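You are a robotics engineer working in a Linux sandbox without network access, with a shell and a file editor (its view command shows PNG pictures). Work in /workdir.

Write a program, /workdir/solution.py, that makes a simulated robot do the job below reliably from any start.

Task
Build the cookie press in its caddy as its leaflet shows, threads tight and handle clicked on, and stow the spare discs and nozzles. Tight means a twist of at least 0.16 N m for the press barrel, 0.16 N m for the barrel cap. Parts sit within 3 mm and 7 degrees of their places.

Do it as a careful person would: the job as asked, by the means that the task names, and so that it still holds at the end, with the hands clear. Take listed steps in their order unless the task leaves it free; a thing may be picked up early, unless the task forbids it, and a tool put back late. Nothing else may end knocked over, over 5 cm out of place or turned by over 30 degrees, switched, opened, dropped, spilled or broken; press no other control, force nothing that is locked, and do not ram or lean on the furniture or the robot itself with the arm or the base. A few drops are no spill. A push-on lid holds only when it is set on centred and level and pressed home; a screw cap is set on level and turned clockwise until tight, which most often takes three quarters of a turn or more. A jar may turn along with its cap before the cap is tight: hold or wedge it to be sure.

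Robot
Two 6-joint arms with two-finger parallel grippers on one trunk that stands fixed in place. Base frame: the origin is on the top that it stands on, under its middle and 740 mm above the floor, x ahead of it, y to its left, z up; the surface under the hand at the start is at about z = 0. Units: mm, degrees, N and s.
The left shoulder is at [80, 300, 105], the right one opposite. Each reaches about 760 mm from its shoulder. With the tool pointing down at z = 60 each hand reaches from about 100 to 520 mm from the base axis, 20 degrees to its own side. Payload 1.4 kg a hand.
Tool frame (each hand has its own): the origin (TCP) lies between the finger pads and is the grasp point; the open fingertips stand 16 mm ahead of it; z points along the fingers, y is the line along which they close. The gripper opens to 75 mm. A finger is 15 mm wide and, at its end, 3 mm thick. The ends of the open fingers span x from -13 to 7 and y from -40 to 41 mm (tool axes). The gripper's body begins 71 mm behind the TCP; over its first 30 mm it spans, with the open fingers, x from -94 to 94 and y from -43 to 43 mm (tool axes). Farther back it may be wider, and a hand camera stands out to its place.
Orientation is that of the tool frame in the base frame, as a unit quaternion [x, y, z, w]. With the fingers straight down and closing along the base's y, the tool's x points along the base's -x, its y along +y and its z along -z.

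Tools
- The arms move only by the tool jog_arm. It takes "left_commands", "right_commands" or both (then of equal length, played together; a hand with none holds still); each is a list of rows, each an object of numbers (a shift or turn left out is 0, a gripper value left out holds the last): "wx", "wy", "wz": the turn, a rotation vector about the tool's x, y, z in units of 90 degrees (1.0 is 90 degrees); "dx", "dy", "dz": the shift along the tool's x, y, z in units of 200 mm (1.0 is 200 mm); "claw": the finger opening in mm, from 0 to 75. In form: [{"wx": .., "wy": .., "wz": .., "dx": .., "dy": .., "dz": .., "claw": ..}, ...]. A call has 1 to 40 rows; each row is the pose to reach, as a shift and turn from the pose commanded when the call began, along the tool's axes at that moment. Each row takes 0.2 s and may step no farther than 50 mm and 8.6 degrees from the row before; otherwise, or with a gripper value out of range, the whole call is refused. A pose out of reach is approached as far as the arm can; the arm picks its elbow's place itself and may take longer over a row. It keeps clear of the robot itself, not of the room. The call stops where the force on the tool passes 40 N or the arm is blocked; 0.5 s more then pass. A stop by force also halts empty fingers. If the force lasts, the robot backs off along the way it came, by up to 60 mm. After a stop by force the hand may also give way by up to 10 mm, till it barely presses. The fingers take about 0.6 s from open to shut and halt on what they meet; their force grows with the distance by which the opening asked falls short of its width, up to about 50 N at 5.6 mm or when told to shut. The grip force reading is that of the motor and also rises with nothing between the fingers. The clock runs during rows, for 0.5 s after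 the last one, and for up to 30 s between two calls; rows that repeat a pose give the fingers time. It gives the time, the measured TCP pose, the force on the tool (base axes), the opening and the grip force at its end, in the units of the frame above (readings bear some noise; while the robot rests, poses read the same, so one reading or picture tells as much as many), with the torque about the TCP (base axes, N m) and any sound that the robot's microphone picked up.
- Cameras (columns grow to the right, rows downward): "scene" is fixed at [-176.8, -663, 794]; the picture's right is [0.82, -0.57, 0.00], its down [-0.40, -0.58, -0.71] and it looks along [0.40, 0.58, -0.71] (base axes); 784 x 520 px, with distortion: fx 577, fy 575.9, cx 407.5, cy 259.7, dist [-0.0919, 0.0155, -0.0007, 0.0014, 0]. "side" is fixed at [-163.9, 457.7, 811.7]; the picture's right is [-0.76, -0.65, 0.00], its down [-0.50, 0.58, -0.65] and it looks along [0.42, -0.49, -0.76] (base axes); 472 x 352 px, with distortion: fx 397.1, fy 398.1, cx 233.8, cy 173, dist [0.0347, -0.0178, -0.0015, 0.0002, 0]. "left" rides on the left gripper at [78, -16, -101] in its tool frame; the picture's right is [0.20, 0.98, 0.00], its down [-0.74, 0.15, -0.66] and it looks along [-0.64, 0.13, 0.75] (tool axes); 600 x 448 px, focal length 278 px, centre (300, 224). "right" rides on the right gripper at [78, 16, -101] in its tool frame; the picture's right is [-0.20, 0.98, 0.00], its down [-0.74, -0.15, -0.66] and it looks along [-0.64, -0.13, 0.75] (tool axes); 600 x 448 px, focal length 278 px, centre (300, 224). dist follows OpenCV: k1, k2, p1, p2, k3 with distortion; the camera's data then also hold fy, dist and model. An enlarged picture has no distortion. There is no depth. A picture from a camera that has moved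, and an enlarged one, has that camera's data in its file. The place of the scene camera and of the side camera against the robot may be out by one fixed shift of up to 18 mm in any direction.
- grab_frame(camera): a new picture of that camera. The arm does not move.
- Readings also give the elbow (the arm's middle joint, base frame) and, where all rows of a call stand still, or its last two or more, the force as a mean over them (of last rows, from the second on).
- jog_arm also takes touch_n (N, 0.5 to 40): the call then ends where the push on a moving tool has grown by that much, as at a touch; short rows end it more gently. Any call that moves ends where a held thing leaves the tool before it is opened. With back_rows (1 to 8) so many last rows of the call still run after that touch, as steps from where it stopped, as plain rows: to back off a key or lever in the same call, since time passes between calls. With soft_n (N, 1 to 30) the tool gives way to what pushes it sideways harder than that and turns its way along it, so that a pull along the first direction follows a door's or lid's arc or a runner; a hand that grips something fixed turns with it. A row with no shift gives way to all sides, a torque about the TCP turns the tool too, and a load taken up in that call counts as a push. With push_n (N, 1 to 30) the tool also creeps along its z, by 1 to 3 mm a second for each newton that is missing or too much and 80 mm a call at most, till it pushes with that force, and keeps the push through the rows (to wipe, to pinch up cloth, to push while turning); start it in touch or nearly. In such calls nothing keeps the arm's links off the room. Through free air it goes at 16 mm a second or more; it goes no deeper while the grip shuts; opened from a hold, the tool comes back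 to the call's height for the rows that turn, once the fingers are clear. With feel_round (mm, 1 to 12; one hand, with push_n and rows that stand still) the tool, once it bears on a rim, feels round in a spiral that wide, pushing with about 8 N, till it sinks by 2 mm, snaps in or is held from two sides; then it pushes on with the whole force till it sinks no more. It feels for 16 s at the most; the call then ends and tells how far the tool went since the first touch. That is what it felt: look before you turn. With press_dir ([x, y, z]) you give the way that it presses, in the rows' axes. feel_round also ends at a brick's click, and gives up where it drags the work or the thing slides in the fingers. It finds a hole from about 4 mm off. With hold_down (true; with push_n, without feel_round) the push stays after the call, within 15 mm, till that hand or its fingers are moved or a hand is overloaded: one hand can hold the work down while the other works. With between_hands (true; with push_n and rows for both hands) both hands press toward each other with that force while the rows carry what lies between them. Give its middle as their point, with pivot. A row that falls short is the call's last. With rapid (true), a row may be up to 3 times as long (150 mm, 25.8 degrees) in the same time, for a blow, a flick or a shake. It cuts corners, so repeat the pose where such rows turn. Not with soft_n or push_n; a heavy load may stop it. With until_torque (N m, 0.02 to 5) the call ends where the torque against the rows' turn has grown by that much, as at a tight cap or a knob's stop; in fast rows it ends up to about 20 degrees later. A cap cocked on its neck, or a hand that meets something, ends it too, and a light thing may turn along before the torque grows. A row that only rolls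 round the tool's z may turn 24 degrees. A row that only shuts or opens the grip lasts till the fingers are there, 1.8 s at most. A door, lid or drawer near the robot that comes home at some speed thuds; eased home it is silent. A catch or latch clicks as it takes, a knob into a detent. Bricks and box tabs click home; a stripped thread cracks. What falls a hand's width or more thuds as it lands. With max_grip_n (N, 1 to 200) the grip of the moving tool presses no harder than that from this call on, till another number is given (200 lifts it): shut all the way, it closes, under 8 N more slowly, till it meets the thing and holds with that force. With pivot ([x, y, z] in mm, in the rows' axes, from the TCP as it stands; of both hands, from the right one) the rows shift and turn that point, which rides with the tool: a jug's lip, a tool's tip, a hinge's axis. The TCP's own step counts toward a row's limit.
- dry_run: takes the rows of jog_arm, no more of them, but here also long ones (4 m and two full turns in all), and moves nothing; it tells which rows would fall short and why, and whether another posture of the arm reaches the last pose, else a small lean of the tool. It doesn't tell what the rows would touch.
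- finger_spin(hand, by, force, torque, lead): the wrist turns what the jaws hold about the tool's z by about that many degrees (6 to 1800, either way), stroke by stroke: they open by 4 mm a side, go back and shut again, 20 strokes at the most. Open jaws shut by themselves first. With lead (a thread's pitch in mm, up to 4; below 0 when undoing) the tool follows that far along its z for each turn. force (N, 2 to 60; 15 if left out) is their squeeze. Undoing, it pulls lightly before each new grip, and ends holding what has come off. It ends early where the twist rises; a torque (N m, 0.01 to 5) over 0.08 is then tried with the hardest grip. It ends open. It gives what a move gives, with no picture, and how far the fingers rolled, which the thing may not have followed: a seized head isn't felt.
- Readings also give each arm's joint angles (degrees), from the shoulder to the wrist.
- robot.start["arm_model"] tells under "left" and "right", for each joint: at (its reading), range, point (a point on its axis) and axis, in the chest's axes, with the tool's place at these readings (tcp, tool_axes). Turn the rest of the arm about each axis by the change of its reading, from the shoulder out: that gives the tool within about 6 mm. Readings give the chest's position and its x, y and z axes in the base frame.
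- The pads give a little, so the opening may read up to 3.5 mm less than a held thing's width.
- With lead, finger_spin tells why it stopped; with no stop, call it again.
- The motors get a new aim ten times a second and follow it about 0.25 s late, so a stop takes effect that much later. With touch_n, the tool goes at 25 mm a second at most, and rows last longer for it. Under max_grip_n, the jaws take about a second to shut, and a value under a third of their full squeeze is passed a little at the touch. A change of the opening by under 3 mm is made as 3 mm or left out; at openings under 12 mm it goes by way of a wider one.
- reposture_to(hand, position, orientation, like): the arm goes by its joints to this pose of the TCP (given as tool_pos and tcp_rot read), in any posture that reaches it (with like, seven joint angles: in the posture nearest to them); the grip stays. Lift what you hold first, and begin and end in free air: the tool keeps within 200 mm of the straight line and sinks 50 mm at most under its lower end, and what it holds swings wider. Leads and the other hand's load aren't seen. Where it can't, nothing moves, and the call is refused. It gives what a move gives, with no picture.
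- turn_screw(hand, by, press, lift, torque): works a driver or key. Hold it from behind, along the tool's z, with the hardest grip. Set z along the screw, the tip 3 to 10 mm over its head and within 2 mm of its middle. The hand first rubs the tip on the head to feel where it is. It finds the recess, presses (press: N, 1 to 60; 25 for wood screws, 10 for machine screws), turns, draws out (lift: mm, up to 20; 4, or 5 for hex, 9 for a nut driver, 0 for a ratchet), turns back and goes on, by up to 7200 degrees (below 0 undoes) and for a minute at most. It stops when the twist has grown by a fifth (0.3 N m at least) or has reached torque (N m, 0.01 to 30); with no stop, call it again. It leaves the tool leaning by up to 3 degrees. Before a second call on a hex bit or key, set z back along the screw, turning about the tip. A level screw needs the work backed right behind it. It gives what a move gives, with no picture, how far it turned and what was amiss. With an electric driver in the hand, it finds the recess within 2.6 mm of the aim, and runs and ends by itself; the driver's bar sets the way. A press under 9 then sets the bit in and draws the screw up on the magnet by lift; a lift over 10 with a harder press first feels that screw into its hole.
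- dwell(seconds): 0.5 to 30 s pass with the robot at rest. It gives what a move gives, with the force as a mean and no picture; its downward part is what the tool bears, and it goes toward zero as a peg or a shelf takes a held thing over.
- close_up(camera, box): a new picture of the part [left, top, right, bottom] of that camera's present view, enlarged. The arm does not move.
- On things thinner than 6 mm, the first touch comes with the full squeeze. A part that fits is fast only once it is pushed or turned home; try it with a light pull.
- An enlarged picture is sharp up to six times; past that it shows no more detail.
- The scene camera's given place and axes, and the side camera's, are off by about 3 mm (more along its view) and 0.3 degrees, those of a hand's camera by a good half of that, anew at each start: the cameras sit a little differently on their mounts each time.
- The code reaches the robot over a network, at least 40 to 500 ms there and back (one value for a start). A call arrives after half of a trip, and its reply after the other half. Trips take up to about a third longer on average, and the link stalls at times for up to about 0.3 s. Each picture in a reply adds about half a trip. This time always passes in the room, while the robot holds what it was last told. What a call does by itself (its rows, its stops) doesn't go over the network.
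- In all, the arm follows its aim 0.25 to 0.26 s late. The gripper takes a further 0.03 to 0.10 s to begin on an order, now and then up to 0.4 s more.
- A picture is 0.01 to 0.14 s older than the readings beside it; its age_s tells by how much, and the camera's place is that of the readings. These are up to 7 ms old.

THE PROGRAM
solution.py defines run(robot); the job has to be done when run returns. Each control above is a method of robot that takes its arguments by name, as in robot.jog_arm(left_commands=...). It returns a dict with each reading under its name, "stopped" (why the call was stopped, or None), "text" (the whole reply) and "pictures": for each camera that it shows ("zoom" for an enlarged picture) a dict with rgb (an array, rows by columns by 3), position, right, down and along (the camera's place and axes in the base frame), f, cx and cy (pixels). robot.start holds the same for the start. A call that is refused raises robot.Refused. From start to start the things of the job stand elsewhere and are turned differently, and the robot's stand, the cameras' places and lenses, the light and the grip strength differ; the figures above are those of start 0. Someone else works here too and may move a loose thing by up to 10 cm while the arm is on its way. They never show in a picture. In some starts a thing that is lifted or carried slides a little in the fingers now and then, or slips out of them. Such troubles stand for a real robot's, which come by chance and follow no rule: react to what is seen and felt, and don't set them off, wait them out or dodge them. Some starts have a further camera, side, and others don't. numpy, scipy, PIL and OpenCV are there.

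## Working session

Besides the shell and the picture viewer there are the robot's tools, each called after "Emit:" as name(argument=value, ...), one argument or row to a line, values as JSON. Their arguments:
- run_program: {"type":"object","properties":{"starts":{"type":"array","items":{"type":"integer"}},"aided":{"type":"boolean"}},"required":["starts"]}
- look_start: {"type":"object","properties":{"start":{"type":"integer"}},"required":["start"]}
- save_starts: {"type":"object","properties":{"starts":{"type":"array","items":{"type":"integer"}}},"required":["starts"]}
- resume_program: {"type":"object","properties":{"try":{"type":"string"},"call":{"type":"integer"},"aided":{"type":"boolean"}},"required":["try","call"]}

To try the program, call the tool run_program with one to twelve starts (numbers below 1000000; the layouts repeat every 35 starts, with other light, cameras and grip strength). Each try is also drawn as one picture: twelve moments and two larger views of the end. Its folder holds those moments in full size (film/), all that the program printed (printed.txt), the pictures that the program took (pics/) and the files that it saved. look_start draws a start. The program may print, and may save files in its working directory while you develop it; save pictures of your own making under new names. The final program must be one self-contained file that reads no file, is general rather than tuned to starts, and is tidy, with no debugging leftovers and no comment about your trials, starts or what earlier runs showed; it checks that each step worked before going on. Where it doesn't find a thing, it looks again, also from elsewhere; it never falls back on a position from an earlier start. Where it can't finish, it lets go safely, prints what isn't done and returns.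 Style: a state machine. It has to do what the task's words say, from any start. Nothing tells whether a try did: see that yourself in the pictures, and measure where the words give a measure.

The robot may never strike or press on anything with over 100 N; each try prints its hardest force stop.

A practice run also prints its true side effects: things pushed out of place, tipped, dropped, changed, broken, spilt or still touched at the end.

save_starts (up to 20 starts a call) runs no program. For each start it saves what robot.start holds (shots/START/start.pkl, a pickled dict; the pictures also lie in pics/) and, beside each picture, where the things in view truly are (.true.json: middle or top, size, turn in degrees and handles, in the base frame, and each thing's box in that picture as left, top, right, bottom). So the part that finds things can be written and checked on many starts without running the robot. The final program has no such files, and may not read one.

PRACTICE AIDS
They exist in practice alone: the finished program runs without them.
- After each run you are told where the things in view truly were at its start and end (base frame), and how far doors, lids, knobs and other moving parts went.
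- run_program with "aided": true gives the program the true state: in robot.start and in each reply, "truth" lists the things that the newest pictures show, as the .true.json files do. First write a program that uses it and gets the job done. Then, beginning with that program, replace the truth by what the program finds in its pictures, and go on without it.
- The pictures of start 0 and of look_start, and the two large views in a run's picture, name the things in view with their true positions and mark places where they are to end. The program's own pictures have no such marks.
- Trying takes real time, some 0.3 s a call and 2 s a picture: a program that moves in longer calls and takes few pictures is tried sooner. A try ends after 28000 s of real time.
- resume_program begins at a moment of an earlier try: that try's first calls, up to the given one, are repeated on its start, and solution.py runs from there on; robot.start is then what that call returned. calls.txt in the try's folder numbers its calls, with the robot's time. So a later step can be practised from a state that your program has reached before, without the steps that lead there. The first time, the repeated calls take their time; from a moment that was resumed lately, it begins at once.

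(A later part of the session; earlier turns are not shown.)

```bash
cd /workdir; cat src/e_world.py src/f_plan.py
```

```text
# ---------------------------------------------------------------- things, grips and room to move

Kind = namedtuple('Kind', 'shape skin least_match sure_match grips spins rests falls')
Grip = namedtuple('Grip', 'pose width lean cost')

PAD = 10.0
FLIP = turn(X, 180)
ANY_SPIN = np.arange(0, 360, 5.0)
LEANS = (0, 10, 20, 30, 40, 50, 60, 70, -15, -30, -45, -60)
LYING_LEANS = (90, 110, -90)


def side_grips(width, floors, cost=0.0, leans=LEANS):
    """Grips across a thing's axis, leaning off it, whose fingertips stay above one of the floors."""
    grips = []
    for rank, floor in enumerate(floors):
        for lean in leans:
            height = floor + (16 - PAD) * np.cos(np.radians(lean)) + 7 * abs(np.sin(np.radians(lean)))
            grips.append(Grip(shift(z=height) @ turn(Y, 180 - lean) @ shift(z=-PAD), width, lean,
                              cost + 6 * rank + 0.25 * min(abs(lean), 60) + 0.3 * np.clip(max(-lean, lean - 40), 0, 30)))
    return grips


def make_kind(shape, matches, grips=(), spins=ANY_SPIN, rests=(np.eye(4),), falls=()):
    """matches tells how well the edges must fit where the thing is expected, and how well anywhere else.

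    rests are the poses in which it is put on a table, and falls those that it takes only by mishap.
    """
    skin = [polygon(radius, z, 10) for _, _, middle, _, _, half, radius in shape.blocks
            for z in np.linspace(middle - half, middle + half, 2 + int(half / 8))]
    return Kind(shape, np.vstack(skin), *matches, list(grips), spins, list(rests), list(falls))


def disc_kind(paint):
    by_faces = [Grip(turn(X, 90) @ shift(z=-out), 4.0, 90, cost) for out, cost in ((18, 0.0), (22, 6.0))]
    return make_kind(disc_shape(paint), (0.4 if paint == 'red' else 0.3, 0.52),
                     by_faces + side_grips(40, [-3.5, -0.8], 30), rests=[shift(z=2)])


def ring_kind():
    by_flats = [(30, grip) for grip in side_grips(52, [11.5])]
    by_neck = [(spin, grip) for spin in range(0, 60, 15) for grip in side_grips(47, [21.5], 25, (0, -15, -30))]
    grips = [grip._replace(pose=turn(Z, spin) @ grip.pose) for spin, grip in by_flats + by_neck]
    return make_kind(ring_shape(), (0.35, 0.48), grips, np.arange(0, 360, 60.0))


KINDS = {
    'caddy': make_kind(caddy_shape(), (0.38, 0.6), spins=[0]),
    'drainer': make_kind(drainer_shape(), (0.34, 0.57), spins=[0]),
    'nozzle': make_kind(nozzle_shape(), (0.5, 0.6), side_grips(22, [3.5])),
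    'ring': ring_kind(),
    'barrel': make_kind(barrel_shape(), (0.55, 0.62), side_grips(43, [65, 85, 45]) + side_grips(43, [50], leans=LYING_LEANS),
                        rests=[np.eye(4), shift(z=27.5) @ turn(Y, 93)]),
    'plunger': make_kind(plunger_shape(), (0.45, 0.64), side_grips(10, [122, 132, 100, 60])
                         + side_grips(10, [45], 20, LYING_LEANS), falls=shift(z=17) @ turn(Y, [94.4, 89])),
    'cap': make_kind(cap_shape(), (0.42, 0.56), side_grips(53, [4])),
    'handle': make_kind(handle_shape(), (0.36, 0.52), side_grips(36, [13])),
    **{paint: disc_kind(paint) for paint in ('red', *SLOTS)},
}


class Thing:
    """A part of the job. It stands on the table, rides on another thing, is in a hand or is missing."""

    def __init__(self, name):
        self.name, self.kind, self.shape = name, KINDS[name], KINDS[name].shape
        self.base = self.local = self.last_seen = self.last_place = None
        self.seer = None  # the arm whose own camera has just placed it
        self.stray, self.handled, self.setbacks = False, False, 0

    @property
    def pose(self):
        if isinstance(self.base, Arm):
            return self.base.tool() @ self.local
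        return self.local if self.base is None else self.base.pose @ self.local

    @property
    def middle(self):
        return carry(self.pose, [self.shape.middle])[0]

    @property
    def root(self):
        return self.base if isinstance(self.base, Thing) else self

    @property
    def known(self):
        return self.root.local is not None

    @property
    def standing(self):
        return self.known and not isinstance(self.base, Arm)

    def shown_by(self, fit, expected):
        """Whether a fit is good enough to be this thing; the farther from its expected pose, the better it must be."""
        distance = length((fit.pose - expected)[:3, 3])
        return fit.match > self.kind.least_match + np.clip(0.015 * (distance - 4), 0, 0.12)

    def unspun(self, pose, like):
        """The pose without any turn about the thing's own axis that can't be seen."""
        return pose @ turn(Z, heading((invert(pose) @ like)[:3, X])) if len(self.kind.spins) > 6 else pose

    def put(self, local, base=None, seer=None):
        self.base, self.local, self.stray, self.seer = base, local, False, seer

    def lose(self):
        """The thing has gone astray: it is somewhere near, and has to be looked for."""
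        if self.known:
            self.last_seen, self.last_place = self.middle, (self.local, self.base) if self.standing else None
            self.base, self.local, self.stray = None, None, True


def box_corners(shape, pose, margin=0.0):
    return carry(pose, grid(*zip(shape.low - margin, shape.high + margin)))


def behind_backdrop(points):
    """Whether points lie behind the slanted plane along which leaflets lean at the back of the table."""
    return points[..., X] > 505 + 0.5 * points[..., Z]


class Furniture:
    """Whatever stands about besides the job's things, as distances in a grid of cells."""

    CELL = 10.0
    CORNER = np.array([-400.0, -1100.0, 0.0])
    CELLS = (125, 220, 70)

    def __init__(self):
        places = self.CORNER + self.CELL * np.moveaxis(np.indices(self.CELLS), 0, -1)
        x, y, z = np.moveaxis(places, -1, 0)
        feet = (z < 5) & (np.abs(x - 60) < 35) & (np.abs(np.abs(y) - 300) < 100)
        self.fixed = (mast_gap(places) < 0) | feet | (x > 690)
        self.doubtful = ((z < 195) | (behind_backdrop(places) & (z < 295))) & (x > -60) & ~self.fixed
        self.doubtful &= np.hypot(x - 60, np.abs(y) - 300) > 115
        self.places = places[self.doubtful].astype(np.float32)
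        self.seen_through = np.zeros(len(self.places), bool)
        self.votes = np.zeros(len(self.places), np.int8)
        self.build([])

    def carve(self, view):
        """Notes the cells through which the view sees the bare table or something that is known."""
        pixels = view.project(self.places)
        shown = view.shows(pixels) & (length(self.places - view.eye) < 650)
        cluttered, known = view.pick(closed(view.strange, 18), pixels), view.pick(view.known, pixels)
        ends = view.eye + (self.places - view.eye) * (view.eye[Z] / np.maximum(view.eye[Z] - self.places[:, Z:], 1))
        harmless = known | (behind_backdrop(ends) & ~behind_backdrop(self.places))
        self.seen_through |= shown & ~cluttered & ~known
        self.votes += shown * np.where(harmless, 1, -1).astype(np.int8)

    def build(self, known):
        """Keeps what no view has cleared, as far as it could stand on the table beside the known shapes."""
        low = np.flatnonzero(self.places[:, Z] < 15)
        for shape, pose in known:
            self.seen_through[low[shape.distance(carry(invert(pose), self.places[low])) < 32]] = True
        taken = np.zeros(self.CELLS, bool)
        taken[self.doubtful] = ~self.seen_through & (self.votes <= 0)
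        for level in range(1, 31):
            below = taken[..., level - 1]
            taken[..., level] &= ndimage.binary_dilation(below, np.ones((3, 3))) if level % 2 else below
        taken[..., 0] = False
        taken[..., 8:22] |= taken[..., 6:20]
        self.field = (ndimage.distance_transform_edt(~(taken | self.fixed)) * self.CELL).astype(np.float32)

    def doubts(self):
        """A sample of the places that count as taken only because no view has cleared them."""
        return self.CORNER + 2 * self.CELL * np.argwhere((self.doubtful & (self.field == 0))[::2, ::2, ::2])

    def distance(self, points):
        cells = np.moveaxis((points - self.CORNER) / self.CELL, -1, 0)
        return ndimage.map_coordinates(self.field, cells, order=1, mode='nearest')


class NoWay(Setback):
    """No free way was found, and the arm has not moved."""


class World:
    """What is known of the table, and the ways that an arm can take over it while the other one rests or holds a part."""

    JOINT_LEVERS = np.array([5, 5, 4, 3, 3, 1.5])
    WAY_MARGIN = 14.0

    def __init__(self, arms, things):
        self.arms, self.things = arms, things
        self.furniture = Furniture()
        self.daring = 0.0  # how much of the margins is given up, when no other way is found
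        self.random = np.random.default_rng(0)

    def named(self, name):
        return [thing for thing in self.things if thing.name == name]

    def riders(self, base):
        return [thing for thing in self.things if thing.base is base]

    def whole(self, base, without=()):
        """One shape for a thing and all that rides on it."""
        shape = Shape()
        shape.include(base.shape, np.eye(4))
        for rider in self.riders(base):
            if rider not in without:
                shape.include(rider.shape, rider.local)
        return shape

    def shapes(self, without=()):
        return [(thing.shape, thing.pose) for thing in self.things
                if thing.known and thing not in without and thing.root not in without]

    def scene(self, without=()):
        """The shapes that may be in the way of a camera."""
        return self.shapes(without) + [arm.fingers() for arm in self.arms]

    def obstacles(self, without=()):
        """The things that stand about, and the room within which a stray one may be."""
        shapes = [(thing.shape, thing.pose) for thing in self.things if thing.standing and thing not in without]
        for thing in self.things:
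            if thing.stray:
                room = Shape()
                room.enclose(grid([-130, 130], [-130, 130], [0, self.whole(thing).high[Z]]))
                room.block(0, room.high[Z], 130)
                shapes.append((room, shift(*thing.last_seen[:2])))
        return shapes

    def ground(self, spots):
        """The height of what a loose thing would rest on at these spots."""
        heights = np.zeros(len(spots))
        for name, top in (('caddy', DECK), ('drainer', 6.0)):
            for tray in self.named(name):
                if tray.known:
                    heights[(np.abs(carry(invert(tray.pose), spots)) < tray.shape.high)[:, :2].all(1)] = top
        return heights

    def clearance(self, arm, angles, opening, obstacles):
        """The room of an arm that may come close to the robot's own body."""
        own = arm.own_gap(angles, opening)
        own = np.maximum(own - SURELY_FREE, (own - 3) / 5) + self.daring / 5
        return np.minimum(self.room(arm, angles, opening, obstacles), own)

    def room(self, arm, angles, opening, obstacles, load=NO_LOAD):
        """How much room the arm, and the points that it carries, have beyond their margins."""
        links, moving = arm.links(angles), arm.spheres[:, 0] >= 2
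        spheres = np.concatenate([arm.body(links, opening)[:, moving], carry(links[:, 5], load)], 1)
        size = np.r_[arm.spheres[moving, 4:6] @ [1, 1 - self.daring / 24], np.full(len(load), 2)]
        gaps = [spheres[..., Z] - size, self.furniture.distance(spheres) - size - 8 + self.daring]
        for other in self.arms:
            if other is not arm:
                big = other.spheres[:, 4] > 10
                theirs = other.body(other.links(other.angles if other.load else REST), 75)[big]
                gaps.append(length(spheres[:, size > 9, None] - theirs) - size[size > 9, None] - other.spheres[big, 4] - 35)
        room = np.min([gap.reshape(len(angles), -1).min(1) for gap in gaps], 0)
        for shape, pose in obstacles:
            local = carry(invert(pose), spheres)
            rows, columns = np.nonzero(((local > shape.low - size[:, None] - 30)
                                        & (local < shape.high + size[:, None] + 30)).all(-1))
            np.minimum.at(room, rows, shape.distance(local[rows, columns]) - size[columns])
        return np.minimum(room, 30)

    def route(self, arm, start, goal, opening):
        """Corners of a free way between two sets of joint angles, or None."""
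        obstacles = self.obstacles() + [(other.load.shape, other.load.pose) for other in self.arms
                                        if other.load and other is not arm]
        load = carry(arm.load.local, arm.load.kind.skin) if arm.load else NO_LOAD
        ends, widening = np.array([start, goal]), np.array([0.15, 0.05]) / (1 + self.daring / 5)

        def gaps(angles):
            return np.c_[self.room(arm, angles, opening, obstacles, load), arm.own_gap(angles, opening, load) - SURELY_FREE]

        def free(angles, at_ends=gaps(ends)):
            from_ends = length((angles[:, None] - ends) * self.JOINT_LEVERS)
            need = np.minimum((at_ends - 1.5 + from_ends[..., None] * widening).min(1), self.WAY_MARGIN)
            return (gaps(angles) >= need).all(1) & (joint_room(angles) >= 0)

        above = arm.solve(shift(z=[40, 90, 150]) @ arm.tool(ends)[:, None])
        lifted = ends[:, None] + grid([0], [-6, -14, -25, -40], [0, -10], [0], [0], [0])
        nodes = [*above[joint_room(above) > 0], *lifted.reshape(-1, 6), *(np.r_[end[0], REST[1:]] for end in ends)]
        scatter = self.random.normal([0, -14, -5, 0, 0, 0], [15, 14, 14, 10, 12, 25], (160, 6))
        scatter *= self.random.choice([0.4, 1, 1, 1.6], (160, 1))
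        nodes = np.vstack([nodes, np.repeat(ends, 80, 0) + scatter])
        nodes = np.vstack([ends, nodes[free(nodes)]])
        spans = length((nodes[:, None] - nodes) * self.JOINT_LEVERS)
        costs, checked = spans + 40, set()
        for _ in range(250):
            before = dijkstra(costs, indices=1, return_predecessors=True)[1]
            way = [0]
            while way[-1] > 1 or len(way) == 1:
                way.append(before[way[-1]])
            if way[-1] < 0:
                return None
            for a, b in zip(way, way[1:]):
                if (a, b) not in checked and not free(np.linspace(nodes[a], nodes[b], 2 + int(spans[a, b] / 10))).all():
                    costs[a, b] = costs[b, a] = np.inf
                    break
                checked |= {(a, b), (b, a)}
            else:
                return nodes[way[1:]]
        return None

    def travel(self, arm, goal, opening=None):
        for other in self.arms:
            if other is not arm and not other.load and np.abs(other.angles - REST).max() > 5 and goal is not REST:
                self.travel(other, REST)
        if not arm.in_step:
            arm.get_in_step()
        for stops in ([goal], [REST, goal], [goal]):
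            legs = [self.route(arm, start, end, max(opening or 0, arm.opening)) for start, end in zip([arm.angles, *stops], stops)]
            if all(leg is not None for leg in legs):
                return arm.follow(np.vstack(legs), opening)
        arm.troubles.append(goal)
        raise NoWay(f'the {arm.name} arm has no free way')


# ---------------------------------------------------------------- planning a transfer

Stance = namedtuple('Stance', 'cost place rise')
Transfer = namedtuple('Transfer', 'cost arm grip source target final')


def wide_opening(grip):
    return min(max(grip.width + 24, 40 if grip.width > 5 else 26), 75)


def loose_opening(grip):
    return grip.width + 11


def raised(pose, rise):
    return shift(z=rise) @ pose


def swung(pose, centre, angle):
    """The pose, turned about the vertical through a point."""
    return shift(*centre) @ turn(Z, angle) @ shift(*-centre) @ pose


def likenesses(thing, pose):
    """The poses in which the thing looks and sits the same."""
    poses = pose @ turn(Z, thing.kind.spins)
    return np.concatenate([poses, poses @ FLIP]) if thing.kind.shape.low[Z] < 0 else poses


def stances(world, arm, thing, pose, grips, opening, lift):
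    """For each numbered grip the best way to hold the thing at that pose, coming and going straight down and up."""
    places = likenesses(thing, pose)
    obstacles = world.obstacles([thing]) + [(thing.shape, pose)]
    top = carry(pose, thing.kind.skin)[:, Z].max()
    found = {}
    for number, grip in grips.items():
        tools = places @ grip.pose
        rises = np.maximum(top + 16 - carry(tools, [[-6.5, 0, 16], [7, 0, 16]])[..., Z].min(1), lift)
        angles = arm.solve(raised(tools[:, None], rises[:, None] * [0, 0.3, 0.65, 1]))
        room = joint_room(angles).min(1)
        slant = angle_between(tools[:, :3, Z], np.array([0, 0, -1]))
        for barred in arm.barred:
            room[length(angles - barred).min(1) < 3] = 0
        able = np.flatnonzero((room > 2) & (slant < 75) & (np.ptp(angles, axis=1).max(1) < 70))
        if not len(able):
            continue
        able = able[::1 + int(len(able) / (17 + 10 * world.daring))]
        gap = world.clearance(arm, angles[able].reshape(-1, 6), opening(grip), obstacles).reshape(-1, 4)
        if grip.width < 5:
            gap[:, 0] = np.minimum(gap[:, 0], world.room(arm, angles[able, 0], grip.width, obstacles[:-1]))
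        cost = (4 * np.maximum(7 - room[able], 0) + 5 * np.maximum(3 - gap[:, 0], 0) + 0.5 * np.maximum(12 - gap[:, 3], 0)
                + 0.15 * slant[able] + np.abs(angles[able, 0] - [0, 10, 0, 0, 90, 0]) @ [0.03, 0.12, 0, 0, 0.1, 0.04])
        for trouble in arm.troubles:
            cost += 30 * np.exp(-(length(angles[able] - trouble).min(1) / 20) ** 2)
        cost[gap.min(1) < 0] = np.inf
        if np.isfinite(cost.min()):
            best = able[cost.argmin()]
            found[number] = Stance(cost.min(), places[best], rises[best])
    return found


def swing_range(world, arm, thing, tool, centre, opening):
    """How far the hand can swing either way about the vertical through the centre."""
    turns = np.arange(-100, 101, 5)
    angles = arm.solve(swung(tool, centre, turns))
    free = joint_room(angles) > 4
    free[free] = world.clearance(arm, angles[free], opening, world.obstacles([thing])) > 0 if free.any() else []
    return turns[(turns < 0) & ~free].max(initial=-105) + 5, turns[(turns > 0) & ~free].min(initial=105) - 5


def free_spots(world, thing, near):
    """Open places on the table, those on the way between the near points first."""
    others = world.obstacles([thing])
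    ys = [pose[Y, 3] for _, pose in world.obstacles()]
    spots = grid(np.arange(130, 480, 35.0), np.arange(min(ys) - 40, max(ys) + 40, 35.0), [8.0])
    gap = np.min([world.furniture.distance(spots + [0, 0, 25]) - 25]
                 + [shape.distance(carry(invert(pose), spots)) for shape, pose in others], 0) - thing.shape.high[X]
    reach = np.min([np.abs(length(spots[:, :2] - [60, arm.side * 300]) - 300) for arm in world.arms], 0)
    cost = sum(length(spots - point) for point in near) + 5 * np.maximum(80 - gap, 0) + reach
    return spots[gap > 30][np.argsort(cost[gap > 30])]


def stops_for(world, thing, goal):
    """Poses on the table where the thing could be set down on its way: upright first, then lying too."""
    spots = free_spots(world, thing, [thing.middle, goal[:3, 3]])
    upright, *lying = thing.kind.rests + thing.kind.falls
    for spot in spots[:12]:
        yield shift(*spot[:2]) @ upright
    for number, spot in enumerate(spots[:90:2]):
        for rest in [upright] + lying:
            pose = turn(Z, 137.0 * number) @ rest
            pose = shift(*spot[:2] - carry(pose, [thing.shape.middle])[0, :2]) @ pose
            skin = carry(pose, thing.kind.skin)
            if all(shape.distance(carry(invert(at), skin)).min() > 25 for shape, at in world.obstacles([thing])):
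                yield pose


def plan_transfer(world, thing, step, goal, held=None):
    """The next move of the thing: to its goal, or to a stop where it can be taken anew.

    For a thing in a hand, held is the grip that the hand has on it.
    """
    grips = dict(enumerate(thing.kind.grips + ([held] if held else [])))

    def holds(pose, some, opening, rise):
        return {(arm, number): stance for arm in world.arms
                for number, stance in stances(world, arm, thing, pose, some, opening, rise).items()}

    if held:
        sources = {(thing.base, len(grips) - 1): Stance(0.0, thing.pose, 0.0)}
    else:
        sources = holds(thing.pose, grips, wide_opening, max(step.lift, 40) if thing.root.name == 'caddy' else 40)
    fitting = {number: grip for number, grip in grips.items() if step.leans[0] <= grip.lean <= step.leans[1]}
    onward = {}
    for (arm, number), stance in holds(goal, fitting, loose_opening, step.lift).items():
        grip = grips[number]
        cost = stance.cost + grip.cost + step.awkwardness(world, arm, thing, stance.place @ grip.pose, grip)
        if np.isfinite(cost):
            onward[arm, number] = cost, stance, True
    stops, poses, best, patience = [], stops_for(world, thing, goal), None, 8
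    while sources and onward and patience:
        for stop in stops + stops:
            rest = min([stance.cost + onward[hold][0] for hold, stance in stop.items()
                        if hold in onward and grips[hold[1]] is not held], default=np.inf)
            for hold, stance in stop.items():
                cost = stance.cost + grips[hold[1]].cost + 50 + rest
                if cost < onward.get(hold, [np.inf])[0]:
                    onward[hold] = cost, stance, False
        best = min((Transfer(stance.cost + onward[hold][0] + 20 * (thing.seer not in (None, hold[0])), hold[0],
                             grips[hold[1]], stance, *onward[hold][1:])
                    for hold, stance in sources.items() if hold in onward), key=lambda plan: plan.cost, default=None)
        pose = next(poses, None)
        if pose is None or (best and best.final and best.cost < 90):
            break
        stops.append(holds(pose, grips, wide_opening, 40))
        patience -= best is not None
    return best
```

```bash
cd /workdir; sed -n 305,338p src/h_job.py; cat dev/lg.sh; cat dev/trace.py | head -120
```

```text
        if self.step.loose and thing.local is self.step.seat:
            self.site = self.place
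            return self.fasten
        planned = invert(grip.pose)
        thing.put(nudge(planned, twist_between(planned, invert(arm.tool()) @ self.place) * [1, 0, 1, 0, 1, 0]), arm)
        arm.load, thing.handled = thing, True
        arm.glide(raised(self.tool, rise), 15)
        return self.bring

    # ---- bringing it to its place

    def replan(self):
        """Plans anew for the grip that the hand now has."""
        thing, step = self.thing, self.step
        if step.setbacks >= self.SETBACKS_PER_STEP:
            return self.abandon
        plan = plan_transfer(self.world, thing, step, self.caddy.pose @ step.seat, self.held())
        if plan is None:
            return self.abandon
        self.plan = plan
        return self.bring

    def abandon(self):
        """Chooses any free place on the table for the part in the hand."""
        thing, held = self.thing, self.held()
        for drop in (0, 5, 12, 25):
            for pose in stops_for(self.world, thing, thing.pose):
                for stance in stances(self.world, self.arm, thing, raised(pose, drop), {0: held}, loose_opening, 40).values():
                    self.plan = self.plan._replace(grip=held, target=stance, final=False)
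                    return self.bring
        raise Setback(f'there is no place to put the {thing.name} part down')

    def has_slid(self):
        slid = twist_between(self.plan.grip.pose, invert(self.thing.local))
#!/bin/bash
# lg.sh run from to [width] : compact log
grep -v -E 'spot|calibrate|CHECKP|== (choose|release|grasp|check|insert|bring|approach|recover|stroke|swing_back|start_screwing|fasten)|refit caddy m=0.[5-9]' /workdir/runs/$1/log.txt | awk -v f=${2:-0} -v t=${3:-99999} '$1>=f && $1<=t' | sed 's/  */ /g; s/\[ /[/g; s/ t=[^ ]* real=[0-9]*//; s/-0\.\([] ]\)/0\1/g; s/\.\([] ]\)/\1/g; s/Setback: //' | uniq | cut -c1-${4:-140}

import time
from PIL import Image
np.set_printoptions(suppress=True,linewidth=200,precision=1)
NAMES={'cookie press caddy':'caddy','six-sided foot ring':'ring','plunger':'plunger','icing nozzle':'nozzle','press barrel':'barrel','barrel cap':'cap','plunger handle':'handle','disc drainer':'drainer',**{c+' pattern disc':c for c in('red',*SLOTS)}}
class T: n=0; log=None; robot=None; job=None; C=None; t0=time.time(); saved=0
def say(*a):
    print(T.robot.n,*a,file=T.log,flush=True)
def shot(tag,v,sh,pose,scene):
    im=(255*(np.clip(v.rgb,0,255)/255)**0.7).astype(np.uint8)
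    P,n,e=outline(sh,pose,v,scene)
    if len(P):
        uv,n=v.trace(pose,P,n)
        for p,ok in zip(uv,nearest_edges(v,uv,n,e,0.8)[1]>0.5): cv2.circle(im,tuple((p*8).round().astype(int)),8,(0,255,0) if ok else (255,0,255),-1,cv2.LINE_AA,3)
    cv2.putText(im,f'{T.n} {tag}',(5,18),0,0.6,(0,0,255),2); Image.fromarray(im).save(f'd{T.n:03d}.jpg',quality=85); T.n+=1
def versus(thing,pose):
    tr=getattr(T.robot,'truth',None) or []; job=T.job
    for t in tr:
        if NAMES.get(t['name'])=='caddy': T.C=shift(*t['centre'][:2])@turn(Z,t['yaw'])
    if T.C is None or not job.caddy.known: return ''
    D=job.caddy.pose@invert(T.C); m=carry(pose,[thing.shape.middle])[0]
    c=[(m-carry(D,[t['centre']])[0],t) for t in tr if NAMES.get(t['name'])==thing.name]
    if not c: return 'no truth'
    d,t=min(c,key=lambda x:length(x[0])); return f"err {d} tilt {t['tilt']} incaddy {carry(invert(T.C),[t['centre']])[0]}"
def dump(kind,thing,v,fit,k):
    job=T.job; pic=dict(T.robot.zoom); pic['rgb']=cv2.imencode('.png',pic['rgb'])[1]
    arm=min(job.arms,key=lambda a:length((a.tool()@a.lens)[:3,3]-v.eye))
    pickle.dump(dict(kind=kind,name=thing.name,pic=pic,cam=v.pose,fit=tuple(fit),tool=arm.tool(),opening=arm.opening,truth=T.robot.truth,C=T.C,seat=k.get('seat'),
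      things=[(t.name,t.pose if t.known else None,t is thing,t.base.name if t.base else None) for t in job.world.things]),open(f'd{T.n:03d}.pkl','wb'))
def trace(kind,*a,**k):
    if kind=='state':
        job,state=a; T.job=job; say('==',state.__name__,job.step.name,f"t={(T.robot.last or T.robot.start).get('time_s')} real={time.time()-T.t0:.0f}")
        if state.__name__=='approach': p=job.plan; say('   plan',job.thing.name,p.arm.name,'lean',p.grip.lean,'final' if p.final else f'stop {p.target.place[:3,3]}',round(p.cost),'from',p.source.place[:3,3])
        if state.__name__ in('choose','take_stock') and T.robot.n>T.saved and KEEP: T.saved=T.robot.n; slim(job); save_state(job,T.robot,state.__name__+'_'+job.step.name)
    elif kind=='trouble':
        if not isinstance(a[0],Setback): import traceback; say('!! EXC',traceback.format_exc())
    elif kind=='grasp':
        job=a[0]; say('   grasp',job.arm.opening,twist_between(job.tool,job.arm.tool()))
    elif kind=='down':
        job=a[0]; say('   down',a[1],twist_between(job.tool,job.arm.tool()),np.array(job.arm.reading[job.arm.name+'_ft_force']),job.arm.reading.get('heard') or '')
    elif kind=='stroke':
        job=a[0]; say('   stroke',np.round(a[1:]),'z',round(job.height(),1),'Tz',round(job.arm.reading[job.arm.name+'_torque'][2],2),(job.arm.reading['stopped'] or '')[-30:],job.arm.reading.get('heard') or '')
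    else:
        thing,v,sh,fit=a; job=T.job; scene=k.get('scene') or job.world.scene([thing])
        extra=f"score {k['score']:.2f} at {fit.pose[:3,3]}" if 'score' in k else f"off {twist_between(k['seat'],fit.pose)}" if 'seat' in k else f"moved {twist_between(thing.pose,fit.pose)[:3 if kind=='approach' else 6]}"
        say(f'   [{T.n}]',kind,thing.name,f'm={fit.match:.2f}',extra,versus(thing,fit.pose) if thing.name not in('caddy','drainer') else ''); dump(kind,thing,v,fit,k); shot(kind+' '+thing.name,v,sh,fit.pose,scene)
_print=print
def print(*a,**k):
    if 'file' not in k and T.log:
        say('!!',*a)
        if str(a[0]).startswith('CHECK'): return
        r=T.robot.last or {}
        if r.get('stopped'): say('!! stopped:',r['stopped'],r.get('heard'))
        for key in r:
            if 'out of reach' in key: say('!! short:',str(r[key])[:160])
    _print(*a,**k)
def slim(job):
    for L in job.survey.lookouts.values():
        for k in('rgb','tones','hues','lattice_rays'): L.view.__dict__.pop(k,None)
    F=job.world.furniture; F.field=np.minimum(F.field,150)
KEEP=True; RESUME=None; UNTIL=None
def run(robot):
    T.robot=robot=Counting(robot); T.log=open('log.txt','w'); say('clock',time.strftime('%H:%M:%S'))
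    if RESUME:
        job=load_state(RESUME,robot); T.saved=robot.n; state=getattr(job,RESUME.split('ck_')[1].split('_',1)[1].rstrip('*').rsplit('_',1)[0])
    else: job=Job(robot); state=job.wake
    if UNTIL: UNTIL(job)
    try: job.run(state); job.report()
    except Exception:
        import traceback; say(traceback.format_exc()); raise
    import resource; say('clock',time.strftime('%H:%M:%S'),'rss',resource.getrusage(resource.RUSAGE_SELF).ru_maxrss//1000)
```

```bash
cd /workdir; for s in 235573 658935 15742 839293; do echo == $s; grep -n "Setback" runs/047_start$s/printed.txt; done; ls runs/047_start15742
```

```text
== 235573
1:Setback: the yellow part is not in its place
2:Setback: the yellow part did not go in
3:Setback: there is no way to take the nozzle part to its place
4:Setback: there is no way to take the nozzle part to its place
== 658935
1:Setback: there is no way to take the plunger part to its place
2:Setback: there is no way to take the plunger part to its place
3:Setback: the plunger part did not go in
== 15742
1:Setback: the fingers did not get round the ring part
2:Setback: the fingers did not get round the plunger part
3:Setback: the right arm cannot reach there
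4:Setback: the fingers did not get round the plunger part
== 839293
1:Setback: the nozzle part is not where it was
2:Setback: there is no way to take the nozzle part to its place
3:Setback: the nozzle part did not go in
calls.txt
ck_119_choose_green.pkl
ck_144_choose_blue.pkl
ck_174_choose_yellow.pkl
ck_202_choose_purple.pkl
ck_232_choose_nozzle.pkl
ck_262_choose_nozzle.pkl
ck_292_choose_nozzle.pkl
ck_320_choose_nozzle.pkl
ck_335_choose_ring.pkl
ck_365_choose_ring.pkl
ck_36_take_stock_green.pkl
ck_396_choose_red.pkl
ck_420_choose_barrel.pkl
ck_481_choose_barrel.pkl
ck_494_choose_plunger.pkl
ck_496_choose_plunger.pkl
ck_510_choose_plunger.pkl
ck_554_choose_plunger.pkl
ck_621_choose_cap.pkl
ck_654_choose_handle.pkl
ck_92_choose_green.pkl
d000.jpg
d000.pkl
d001.jpg
d001.pkl
d002.jpg
d002.pkl
d003.jpg
d003.pkl
d004.jpg
d004.pkl
d005.jpg
d005.pkl
d006.jpg
d006.pkl
d007.jpg
d007.pkl
d008.jpg
d008.pkl
d009.jpg
d009.pkl
d010.jpg
d010.pkl
d011.jpg
d011.pkl
d012.jpg
d012.pkl
d013.jpg
d013.pkl
d014.jpg
d014.pkl
d015.jpg
d015.pkl
d016.jpg
d016.pkl
d017.jpg
d017.pkl
d018.jpg
d018.pkl
d019.jpg
d019.pkl
d020.jpg
d020.pkl
d021.jpg
d021.pkl
d022.jpg
d022.pkl
d023.jpg
d023.pkl
d024.jpg
d024.pkl
d025.jpg
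d025.pkl
d026.jpg
d026.pkl
d027.jpg
d027.pkl
d028.jpg
d028.pkl
d029.jpg
d029.pkl
d030.jpg
d030.pkl
d031.jpg
d031.pkl
d032.jpg
d032.pkl
d033.jpg
d033.pkl
d034.jpg
d034.pkl
d035.jpg
d035.pkl
d036.jpg
d036.pkl
d037.jpg
d037.pkl
d038.jpg
d038.pkl
d039.jpg
d039.pkl
d040.jpg
d040.pkl
d041.jpg
d041.pkl
d042.jpg
d042.pkl
d043.jpg
d043.pkl
d044.jpg
d044.pkl
d045.jpg
d045.pkl
d046.jpg
d046.pkl
d047.jpg
d047.pkl
d048.jpg
d048.pkl
d049.jpg
d049.pkl
d050.jpg
d050.pkl
d051.jpg
d051.pkl
d052.jpg
d052.pkl
d053.jpg
d053.pkl
d054.jpg
d054.pkl
d055.jpg
d055.pkl
d056.jpg
d056.pkl
d057.jpg
d057.pkl
d058.jpg
d058.pkl
d059.jpg
d059.pkl
d060.jpg
d060.pkl
d061.jpg
d061.pkl
d062.jpg
d062.pkl
d063.jpg
d063.pkl
d064.jpg
d064.pkl
d065.jpg
d065.pkl
d066.jpg
d066.pkl
d067.jpg
d067.pkl
d068.jpg
d068.pkl
d069.jpg
d069.pkl
d070.jpg
d070.pkl
d071.jpg
d071.pkl
d072.jpg
d072.pkl
d073.jpg
d073.pkl
d074.jpg
d074.pkl
d075.jpg
d075.pkl
d076.jpg
d076.pkl
d077.jpg
d077.pkl
d078.jpg
d078.pkl
d079.jpg
d079.pkl
d080.jpg
d080.pkl
d081.jpg
d081.pkl
d082.jpg
d082.pkl
d083.jpg
d083.pkl
d084.jpg
d084.pkl
d085.jpg
d085.pkl
d086.jpg
d086.pkl
d087.jpg
d087.pkl
d088.jpg
d088.pkl
d089.jpg
d089.pkl
d090.jpg
d090.pkl
d091.jpg
d091.pkl
d092.jpg
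d092.pkl
d093.jpg
d093.pkl
d094.jpg
d094.pkl
d095.jpg
d095.pkl
d096.jpg
d096.pkl
d097.jpg
d097.pkl
d098.jpg
d098.pkl
d099.jpg
d099.pkl
d100.jpg
d100.pkl
d101.jpg
d101.pkl
d102.jpg
d102.pkl
d103.jpg
d103.pkl
d104.jpg
d104.pkl
d105.jpg
d105.pkl
d106.jpg
d106.pkl
d107.jpg
d107.pkl
d108.jpg
d108.pkl
d109.jpg
d109.pkl
d110.jpg
d110.pkl
d111.jpg
d111.pkl
d112.jpg
d112.pkl
d113.jpg
d113.pkl
d114.jpg
d114.pkl
d115.jpg
d115.pkl
d116.jpg
d116.pkl
d117.jpg
d117.pkl
d118.jpg
d118.pkl
d119.jpg
d119.pkl
d120.jpg
d120.pkl
d121.jpg
d121.pkl
d122.jpg
d122.pkl
d123.jpg
d123.pkl
d124.jpg
d124.pkl
d125.jpg
d125.pkl
d126.jpg
d126.pkl
d127.jpg
d127.pkl
film
film.png
log.txt
pics
printed.txt
solution.py
```

```bash
cd /workdir; dev/lg.sh 047_start15742 320 396 170; echo ......; dev/lg.sh 047_start15742 481 621 170
```

```text
320 [84] check nozzle m=0.80 off [0.2 -0.4 0.2 0.4 0.3 0 ] err [1.3 -0.1 0.2] tilt 0 incaddy [114.4 -23.1 34 ]
320 == vet ring
320 plan ring right lean 20 final 27 from [96.8 -830.3 0 ]
322 [85] approach ring m=0.62 moved [0.1 -2.5 0.6] err [2.4 -4 0.6] tilt 0 incaddy [303.8 -222.3 14 ]
334 !! the fingers did not get round the ring part
335 == vet ring
335 plan ring right lean 30 final 34 from [96.8 -832.8 0 ]
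337 [86] approach ring m=0.61 moved [1.5 2.1 0.3] err [3.9 -1.9 0.3] tilt 0 incaddy [303.8 -222.3 14 ]
348 grasp 50.7 [0.2 -1.4 1 0 0 0 ]
351 [88] in hand ring m=0.48 moved [0.7 -1.1 -0.1 0.4 0 0 ] err [0.1 -0.4 0.7] tilt 1 incaddy [-1 0.1 59 ]
354 [89] refit caddy m=0.42 moved [0.4 0.8 0.6 -0.2 -0.4 0.2] 
359 down -5.0 [0.5 -1.3 6.3 -0.5 0 -0.3] [-3.5 1.8 7.7] 
361 down stirred [0.3 -1.4 -0.1 -0.3 0.3 -0.3] [-1.1 0.7 3.3] 
365 [91] check ring m=0.47 off [0.5 0.1 0.2 0 -0.1 -0.9] err [0.5 0.1 0.2] tilt 0 incaddy [0 0 28]
365 == vet red
365 plan red right lean 0 final 45 from [205.8 -228.8 18 ]
367 [92] refit drainer m=0.65 moved [0.7 -0.5 -2.1 -0.1 -0.6 0.1] 
367 [93] approach red m=0.65 moved [-0.8 0.2 -1.2] err [-0.9 -1 -1.2] tilt 0 incaddy [-287.9 -67.2 18 ]
377 grasp 38.5 [-0.1 -0.7 -0.5 -0.1 0.2 0 ]
380 [95] in hand red m=0.71 moved [-0.1 -0.2 2.2 0.3 0.3 0 ] err [-0.4 -0.2 0.7] tilt 1 incaddy [-2.8 2.3 70 ]
388 down -5.0 [-0.2 -0.6 7.9 -0.2 -0.3 0 ] [2.9 -1.8 11.3] 
396 [98] check red m=0.74 off [-0.3 1 1.6 -0.4 0.1 0 ] err [-0.3 1 1.6] tilt 0 incaddy [0 0 41]
396 == vet barrel
396 plan barrel right lean -45 stop [165 -592.4 0 ] 123 from [109.2 -638 27.5]
......
481 [106] check barrel m=0.72 off [0.4 -0.2 -2.4 0.5 0.6 0 ] err [1.1 -0.8 -2 ] tilt 0 incaddy [0 0 95]
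481 == vet plunger
481 plan plunger right lean 60 final 52 from [491.6 -797.4 0 ]
483 [107] approach plunger m=0.84 moved [-0.9 -1.4 1.2] err [0.8 0.3 1.2] tilt 0 incaddy [301.3 173.4 80 ]
493 !! the fingers did not get round the plunger part
494 == vet plunger
494 plan plunger right lean 60 final 60 from [490.7 -798.8 0 ]
496 [108] approach plunger m=0.78 moved [5.2 -3.1 3.7] err [5.8 -3 3.7] tilt 0 incaddy [301.3 173.4 80 ]
496 !! the right arm cannot reach there
496 == vet plunger
496 plan plunger right lean 60 final 81 from [495.9 -802 0 ]
498 [109] approach plunger m=0.86 moved [-3.4 1.1 3.1] err [2.6 -1.8 3.1] tilt 0 incaddy [301.3 173.4 80 ]
509 !! the fingers did not get round the plunger part
510 == vet plunger
510 plan plunger right lean 60 final 97 from [492.6 -800.9 0 ]
512 [110] approach plunger m=0.80 moved [1.3 1.7 2.1] err [3.8 -0.1 2.1] tilt 0 incaddy [301.3 173.4 80 ]
525 grasp 8.8 [-0.6 0 3.3 -0.3 -0.1 -0.1]
527 == witness plunger
532 [113] in hand plunger m=0.83 moved [-1.4 -0.2 -0.6 -0.5 -0.1 0 ] err [0.3 -0.6 1.3] tilt 1 incaddy [1.6 -4.2 252 ]
540 down 105.0 [-0.9 0.4 105.4 -0.6 -0.1 -0.4] [0.6 0 0.2] 
541 down 92.0 [-1.3 0.5 92.5 -0.6 -0.2 -0.5] [-0.1 -0.6 1.8] 
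542 down 79.0 [-0.7 1.2 78.8 -0.6 -0.2 -0.3] [0.2 -0.2 0.5] 
543 down 66.0 [-1.2 0.7 66.5 -0.6 -0.2 -0.5] [0.9 -0.1 0.6] 
544 down 53.0 [-0.4 1 53.2 -0.5 0 -0.3] [1 -0.4 0.4] 
545 down 40.0 [-1.1 0.1 40.9 -0.5 0 -0.5] [0.4 -0.1 0.4] 
546 down 27.0 [-1.6 0.3 28.4 -0.5 -0.3 -0.4] [-0.2 -0.4 0 ] 
547 down 14.0 [-2.1 -0.3 16.1 -0.5 -0.3 -0.4] [0.3 0.2 0.1] 
548 down 1.0 [-1.1 0.4 2.3 -0.5 -0.2 -0.5] [0.9 -0.6 -0.1] 
549 down -5.0 [-0.7 -0.5 0.6 -0.7 -0.6 -0.5] [-0.6 0.9 1.7] 
554 [115] check plunger m=0.80 off [0.6 -0.7 1.4 0 -0.4 0 ] err [-1 0.3 1.4] tilt 0 incaddy [1.1 0.9 123 ]
554 == vet cap
554 plan cap right lean 20 final 34 from [417.6 -490.7 0 ]
556 [116] approach cap m=0.77 moved [-0.2 0.6 0.8] err [1.5 1.2 0.8] tilt 0 incaddy [-10.3 123.4 9 ]
567 grasp 52.0 [0.2 -0.2 -1 0.1 0.3 0.1]
570 [118] in hand cap m=0.66 moved [0.2 -0.5 0.4 0 0.1 0 ] err [0.1 -1.1 0.7] tilt 1 incaddy [0 0 236]
577 down 47.0 [-0.1 0.7 47.5 0.1 0.1 0 ] [0.9 -0.6 1.4] 
578 down 34.0 [0 -0.1 33.7 0 0 -0.1] [0.8 -1.2 1 ] 
579 down 21.0 [0.3 -0.2 20.4 0 0 0 ] [0.4 -0.4 1.6] 
580 down 8.0 [0.5 0 7.2 0 0 0 ] [0.6 -0.8 0.3] 
581 down 1.0 [-0.5 0.5 5.7 -0.3 -0.3 0 ] [0.6 0 3 ] 
583 stroke [0 -79 0] z 5.0 Tz 0.11 
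588 stroke [80 -80 79] z 3.2 Tz 0.07 
594 stroke [80 -80 239] z 2.1 Tz 0.04 
599 stroke [80 -79 399] z 1.1 Tz 0.1 
604 stroke [80 -78 558] z -0.4 Tz 0.28 
609 stroke [80 74 716] z 1.3 Tz 0.02 d pose is now the measured one 
615 stroke [80 80 722] z 0.9 Tz 0.05 d pose is now the measured one 
621 [121] check cap m=0.77 off [0.1 -0.1 -0.8 -0.1 -0.1 0 ] err [0.1 -0.1 -0.8] tilt 0 incaddy [0 0 155]
621 == vet handle
621 plan handle right lean 30 final 26 from [399.5 -609.3 0 ]
```

```bash
cd /workdir; grep -n '!!' runs/047_start235573/log.txt | grep -v CHECK | head; grep -n '!!' runs/047_start658935/log.txt | grep -v CHECK| head
```

```text
96:159 !! Setback: the yellow part is not in its place
116:189 !! Setback: the yellow part did not go in
220:333 !! Setback: there is no way to take the nozzle part to its place
226:338 !! Setback: there is no way to take the nozzle part to its place
450:693 !! The press is built and the spare parts are stowed.
312:463 !! Setback: there is no way to take the plunger part to its place
318:467 !! Setback: there is no way to take the plunger part to its place
338:497 !! Setback: the plunger part did not go in
431:626 !! The press is built and the spare parts are stowed.
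```

```bash
cd /workdir; sed -n '322,335p;483,494p' runs/047_start15742/calls.txt | cut -c1-330; echo; dev/lg.sh 047_start235573 140 215 170
```

```text
322 607.0 s close_up
323 608.5 s jog_arm
324 609.6 s jog_arm
325 610.6 s jog_arm
326 611.7 s jog_arm
327 613.0 s jog_arm
328 614.1 s jog_arm
329 615.2 s jog_arm
330 616.3 s jog_arm
331 617.6 s jog_arm
332 618.7 s jog_arm
333 619.9 s jog_arm
334 620.9 s jog_arm
335 622.4 s jog_arm
483 924.5 s close_up
484 925.8 s jog_arm
485 926.9 s jog_arm
486 928.4 s jog_arm
487 929.5 s jog_arm
488 930.6 s jog_arm
489 931.8 s jog_arm
490 933.0 s jog_arm
491 934.1 s jog_arm
492 935.2 s jog_arm
493 936.3 s jog_arm
494 938.0 s jog_arm

141 [42] in hand yellow m=0.54 moved [0 2.8 -0.1 0 0.1 0.4] err [0.2 -0.4 -0.3] tilt 91 incaddy [-114.7 -18 67 ]
149 down 4.0 [-0.4 0.5 4.9 0.1 -0.4 -0.1] [-0.3 0.2 -0.2] 
150 down -5.0 [-0.2 0.8 1.1 0.1 -0.4 -0.1] [-0.1 0.4 6.2] 
155 [45] check yellow m=0.73 off [-0.3 3.1 1.5 0 -1.8 -0.7] err [-0.5 1.4 1.5] tilt 90 incaddy [-119.8 -19.8 34 ]
157 [47] check yellow m=0.65 off [-1.1 2.7 1.7 0 -0.3 -0.3] err [-1.2 0.9 1.7] tilt 90 incaddy [-119.8 -19.8 34 ]
159 [49] check yellow m=0.64 off [-0.7 3 1.2 0 -0.9 0.2] err [-0.8 1.2 1.2] tilt 90 incaddy [-119.8 -19.8 34 ]
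159 !! the yellow part is not in its place
160 == vet yellow
160 plan yellow right lean 90 final 7 from [263.2 -91.4 35.2]
162 [50] refit caddy m=0.48 moved [-0.8 0.4 -2.2 -0.2 -0.5 0.6] 
162 [51] approach yellow m=0.47 moved [1.1 -0.1 -2.8] err [0.3 1.1 -1.6] tilt 90 incaddy [-119.8 -19.8 34 ]
173 grasp 2.9 [-1 -0.6 -1.9 -0.1 0.1 -0.2]
176 [53] in hand yellow m=0.51 moved [0.4 -0.2 0.1 0 0 -0.1] err [0.6 2 -1 ] tilt 89 incaddy [-116.7 -18.9 71 ]
183 down 4.0 [0.2 0.4 13.9 0.1 -0.4 0 ] [2.2 1.1 7 ] 
185 down stirred [0.4 -0.8 13.8 0.3 -0.8 -0.1] [0.3 -0.5 6.5] 
187 down stirred [0.4 -0.5 13.8 -0.3 -0.5 -0.1] [0.7 0.6 9.1] 
187 == miss yellow
189 !! the yellow part did not go in
190 == replan yellow
192 [56] in hand yellow m=0.60 moved [0 0.5 -0.1 0 0 -0.1] err [-0.4 1.6 0.1] tilt 90 incaddy [-115.8 -20 71 ]
192 == witness yellow
197 [58] refit caddy m=0.48 moved [-1.3 -2.6 0.4 -0.7 -0.2 -0.1] 
198 [59] in hand yellow m=0.51 moved [-0.2 -1.9 -0.3 0 -0.1 0 ] err [-0.1 1.7 -0.1] tilt 90 incaddy [-114.8 -20 71 ]
205 down 4.0 [-0.2 -0.2 6.1 0 -0.2 -0.1] [0.5 -0.1 -0.3] 
206 down -5.0 [-0.5 0.1 -0.7 0.1 -0.1 -0.1] [-0.9 -0.8 3.9] 
211 [61] check yellow m=0.80 off [-1.4 -1.9 -3.2 0 1.6 1.1] err [-1.4 0.4 -3.1] tilt 90 incaddy [-115.8 -20 34 ]
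211 == vet purple
211 plan purple left lean 90 final 17 from [418 102.6 26 ]
214 [62] refit drainer m=0.49 moved [3.4 -3.2 -1.1 0.1 0 -0.2] 
214 [63] approach purple m=0.34 moved [-0.1 0.2 -1.1] err [-2.3 1 -4.5] tilt 90 incaddy [-310.2 142.9 26 ]
```

```bash
cd /workdir; dev/lg.sh 047_start658935 455 560 170; cat dev/ck.py
```

```text
458 == review plunger
461 [109] approach plunger m=0.84 moved [-5.9 4.1 0.9] err [0 0.2 0.9] tilt 0 incaddy [21.8 -510 80 ]
463 !! there is no way to take the plunger part to its place
463 == review plunger
465 [110] approach plunger m=0.80 moved [-0.9 -1.6 0.3] err [-1.3 -1.1 0.3] tilt 0 incaddy [21.8 -510 80 ]
467 !! there is no way to take the plunger part to its place
467 == vet plunger
467 plan plunger right lean 50 final 42 from [368.2 -398 0 ]
469 [111] approach plunger m=0.85 moved [-0.3 -0.1 -0.9] err [-1.5 -1.1 -0.9] tilt 0 incaddy [21.8 -510 80 ]
478 grasp 8.8 [0.1 -0.1 0.1 0.1 -0.3 0.1]
480 == witness plunger
485 [114] in hand plunger m=0.81 moved [-2 -3.4 -1 -0.8 0 0 ] err [-0.9 -0.7 2.4] tilt 1 incaddy [-2.8 -3.4 254 ]
491 down 105.0 [0.1 0.5 114 1.6 -0.3 0.2] [0.6 1.6 4 ] 
493 down stirred [0 0.6 113.6 2 -0.2 0.2] [1.2 0.2 1.9] 
495 down stirred [-0.3 0.8 114.3 2 -0.3 0.2] [0.5 0.9 1.3] 
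495 == miss plunger
497 !! the plunger part did not go in
497 == replan plunger
498 == witness plunger
503 [117] in hand plunger m=0.76 moved [-4.6 4 1.2 -0.1 0.4 0 ] err [-1 0.3 1.9] tilt 1 incaddy [-5.8 1.3 255 ]
511 down 105.0 [1.4 -0.2 104.8 -0.1 0.1 -0.2] [2.2 1.8 3.6] 
512 down 92.0 [1.1 0 91 -0.2 0.3 -0.1] [0.4 1.4 0.5] 
513 down 79.0 [1.1 -0.2 78.1 -0.2 0.3 -0.1] [1.4 0.6 0.3] 
514 down 66.0 [0.9 -0.1 66.1 -0.1 0.2 0 ] [-0.9 0.6 -0.2] 
515 down 53.0 [1.1 0.4 52.8 -0.1 0.2 -0.1] [0.9 1.9 0.5] 
516 down 40.0 [0.9 0 39.5 -0.2 0.2 -0.2] [1.1 1.5 0.9] 
517 down 27.0 [0.7 -0.4 26.6 -0.2 0.2 -0.2] [1.2 0.8 0.1] 
518 down 14.0 [0.4 -0.4 14.2 -0.1 0.1 -0.2] [1.1 1.1 -0.1] 
519 down 1.0 [1 -0.2 1.8 0 0.2 -0.1] [0.8 0.5 0.1] 
520 down -5.0 [0.1 -0.7 1.2 0.5 -0.1 -0.1] [-0.2 1 2.2] 
525 [119] check plunger m=0.77 off [0.3 0.5 0.7 0.3 0 0 ] err [-0.7 0 0.7] tilt 0 incaddy [1 -0.2 123 ]
525 == vet cap
525 plan cap left lean 20 final 30 from [293.2 -131.1 0 ]
528 [120] approach cap m=0.79 moved [1.5 4 -2.5] err [2.7 2.5 -2.5] tilt 0 incaddy [15.1 -232.4 9 ]
539 grasp 52.0 [-0.2 0.3 -1.4 0 0.2 -0.2]
542 [122] in hand cap m=0.70 moved [0.4 -0.1 0.4 0 -0.1 0 ] err [-1.3 1.1 -2.2] tilt 0 incaddy [-3.8 -3.2 235 ]
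549 down 47.0 [0.5 -0.1 47 0 0 0 ] [0.2 0.2 0.5] 
550 down 34.0 [0.7 -0.1 33.7 0 0.1 0.1] [0.8 -1.5 0.1] 
551 down 21.0 [0 -0.5 21 -0.1 0 0.1] [1 -2 1.4] 
552 down 8.0 [0.3 0.1 7.6 0 0 0.1] [-0.3 -1.5 0.5] 
553 down 1.0 [-0.9 1.1 6 -0.4 -0.2 0.1] [0.3 -0.9 5.1] 
555 stroke [0 -89 0] z 4.8 Tz 0.0 
import pickle, io, glob
class Counting:
    def __init__(s,robot,n=0): s._r=robot; s.n=n; s.start=robot.start; s.Refused=robot.Refused; s.last=None
    def __getattr__(s,k):
        f=getattr(s._r,k)
        def g(**kw):
            s.n+=1; s.last=f(**kw)
            if 'zoom' in (s.last.get('pictures') or {}): s.zoom=s.last['pictures']['zoom']; s.truth=s.last.get('truth')
            return s.last
        return g
def _ids():
    d={id(k):('kind',n) for n,k in KINDS.items()}; d.update({id(k.shape):('shape',n) for n,k in KINDS.items()}); return d
def save_state(obj,robot,tag):
    ids=_ids()
    class Pk(pickle.Pickler):
        def persistent_id(s,o):
            if isinstance(o,Counting): return ('robot',0)
            if isinstance(o,type) and globals().get(o.__name__) is o and o.__module__==Arm.__module__: return ('cls',o.__name__)
            if isinstance(o,np.ndarray) and o.dtype==np.float32 and o.ndim==2 and o.shape[1]==3 and len(o)>100000: return ('places',0)
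            return ids.get(id(o))
    import gzip
    with gzip.open(f'ck_{robot.n}_{tag}.pkl','wb',compresslevel=1) as f: Pk(f).dump(obj)
    print('CHECKPOINT',tag,'call',robot.n)
def load_state(path,robot):
    class Un(pickle.Unpickler):
        def persistent_load(s,p):
            if p[0]=='places': return Furniture().places
            return robot if p[0]=='robot' else globals()[p[1]] if p[0]=='cls' else KINDS[p[1]] if p[0]=='kind' else KINDS[p[1]].shape
    import gzip
    path=glob.glob(path)[0]
    if robot is not None: robot.n=int(path.split('ck_')[1].split('_')[0])
    return Un(gzip.open(path,'rb')).load()
```

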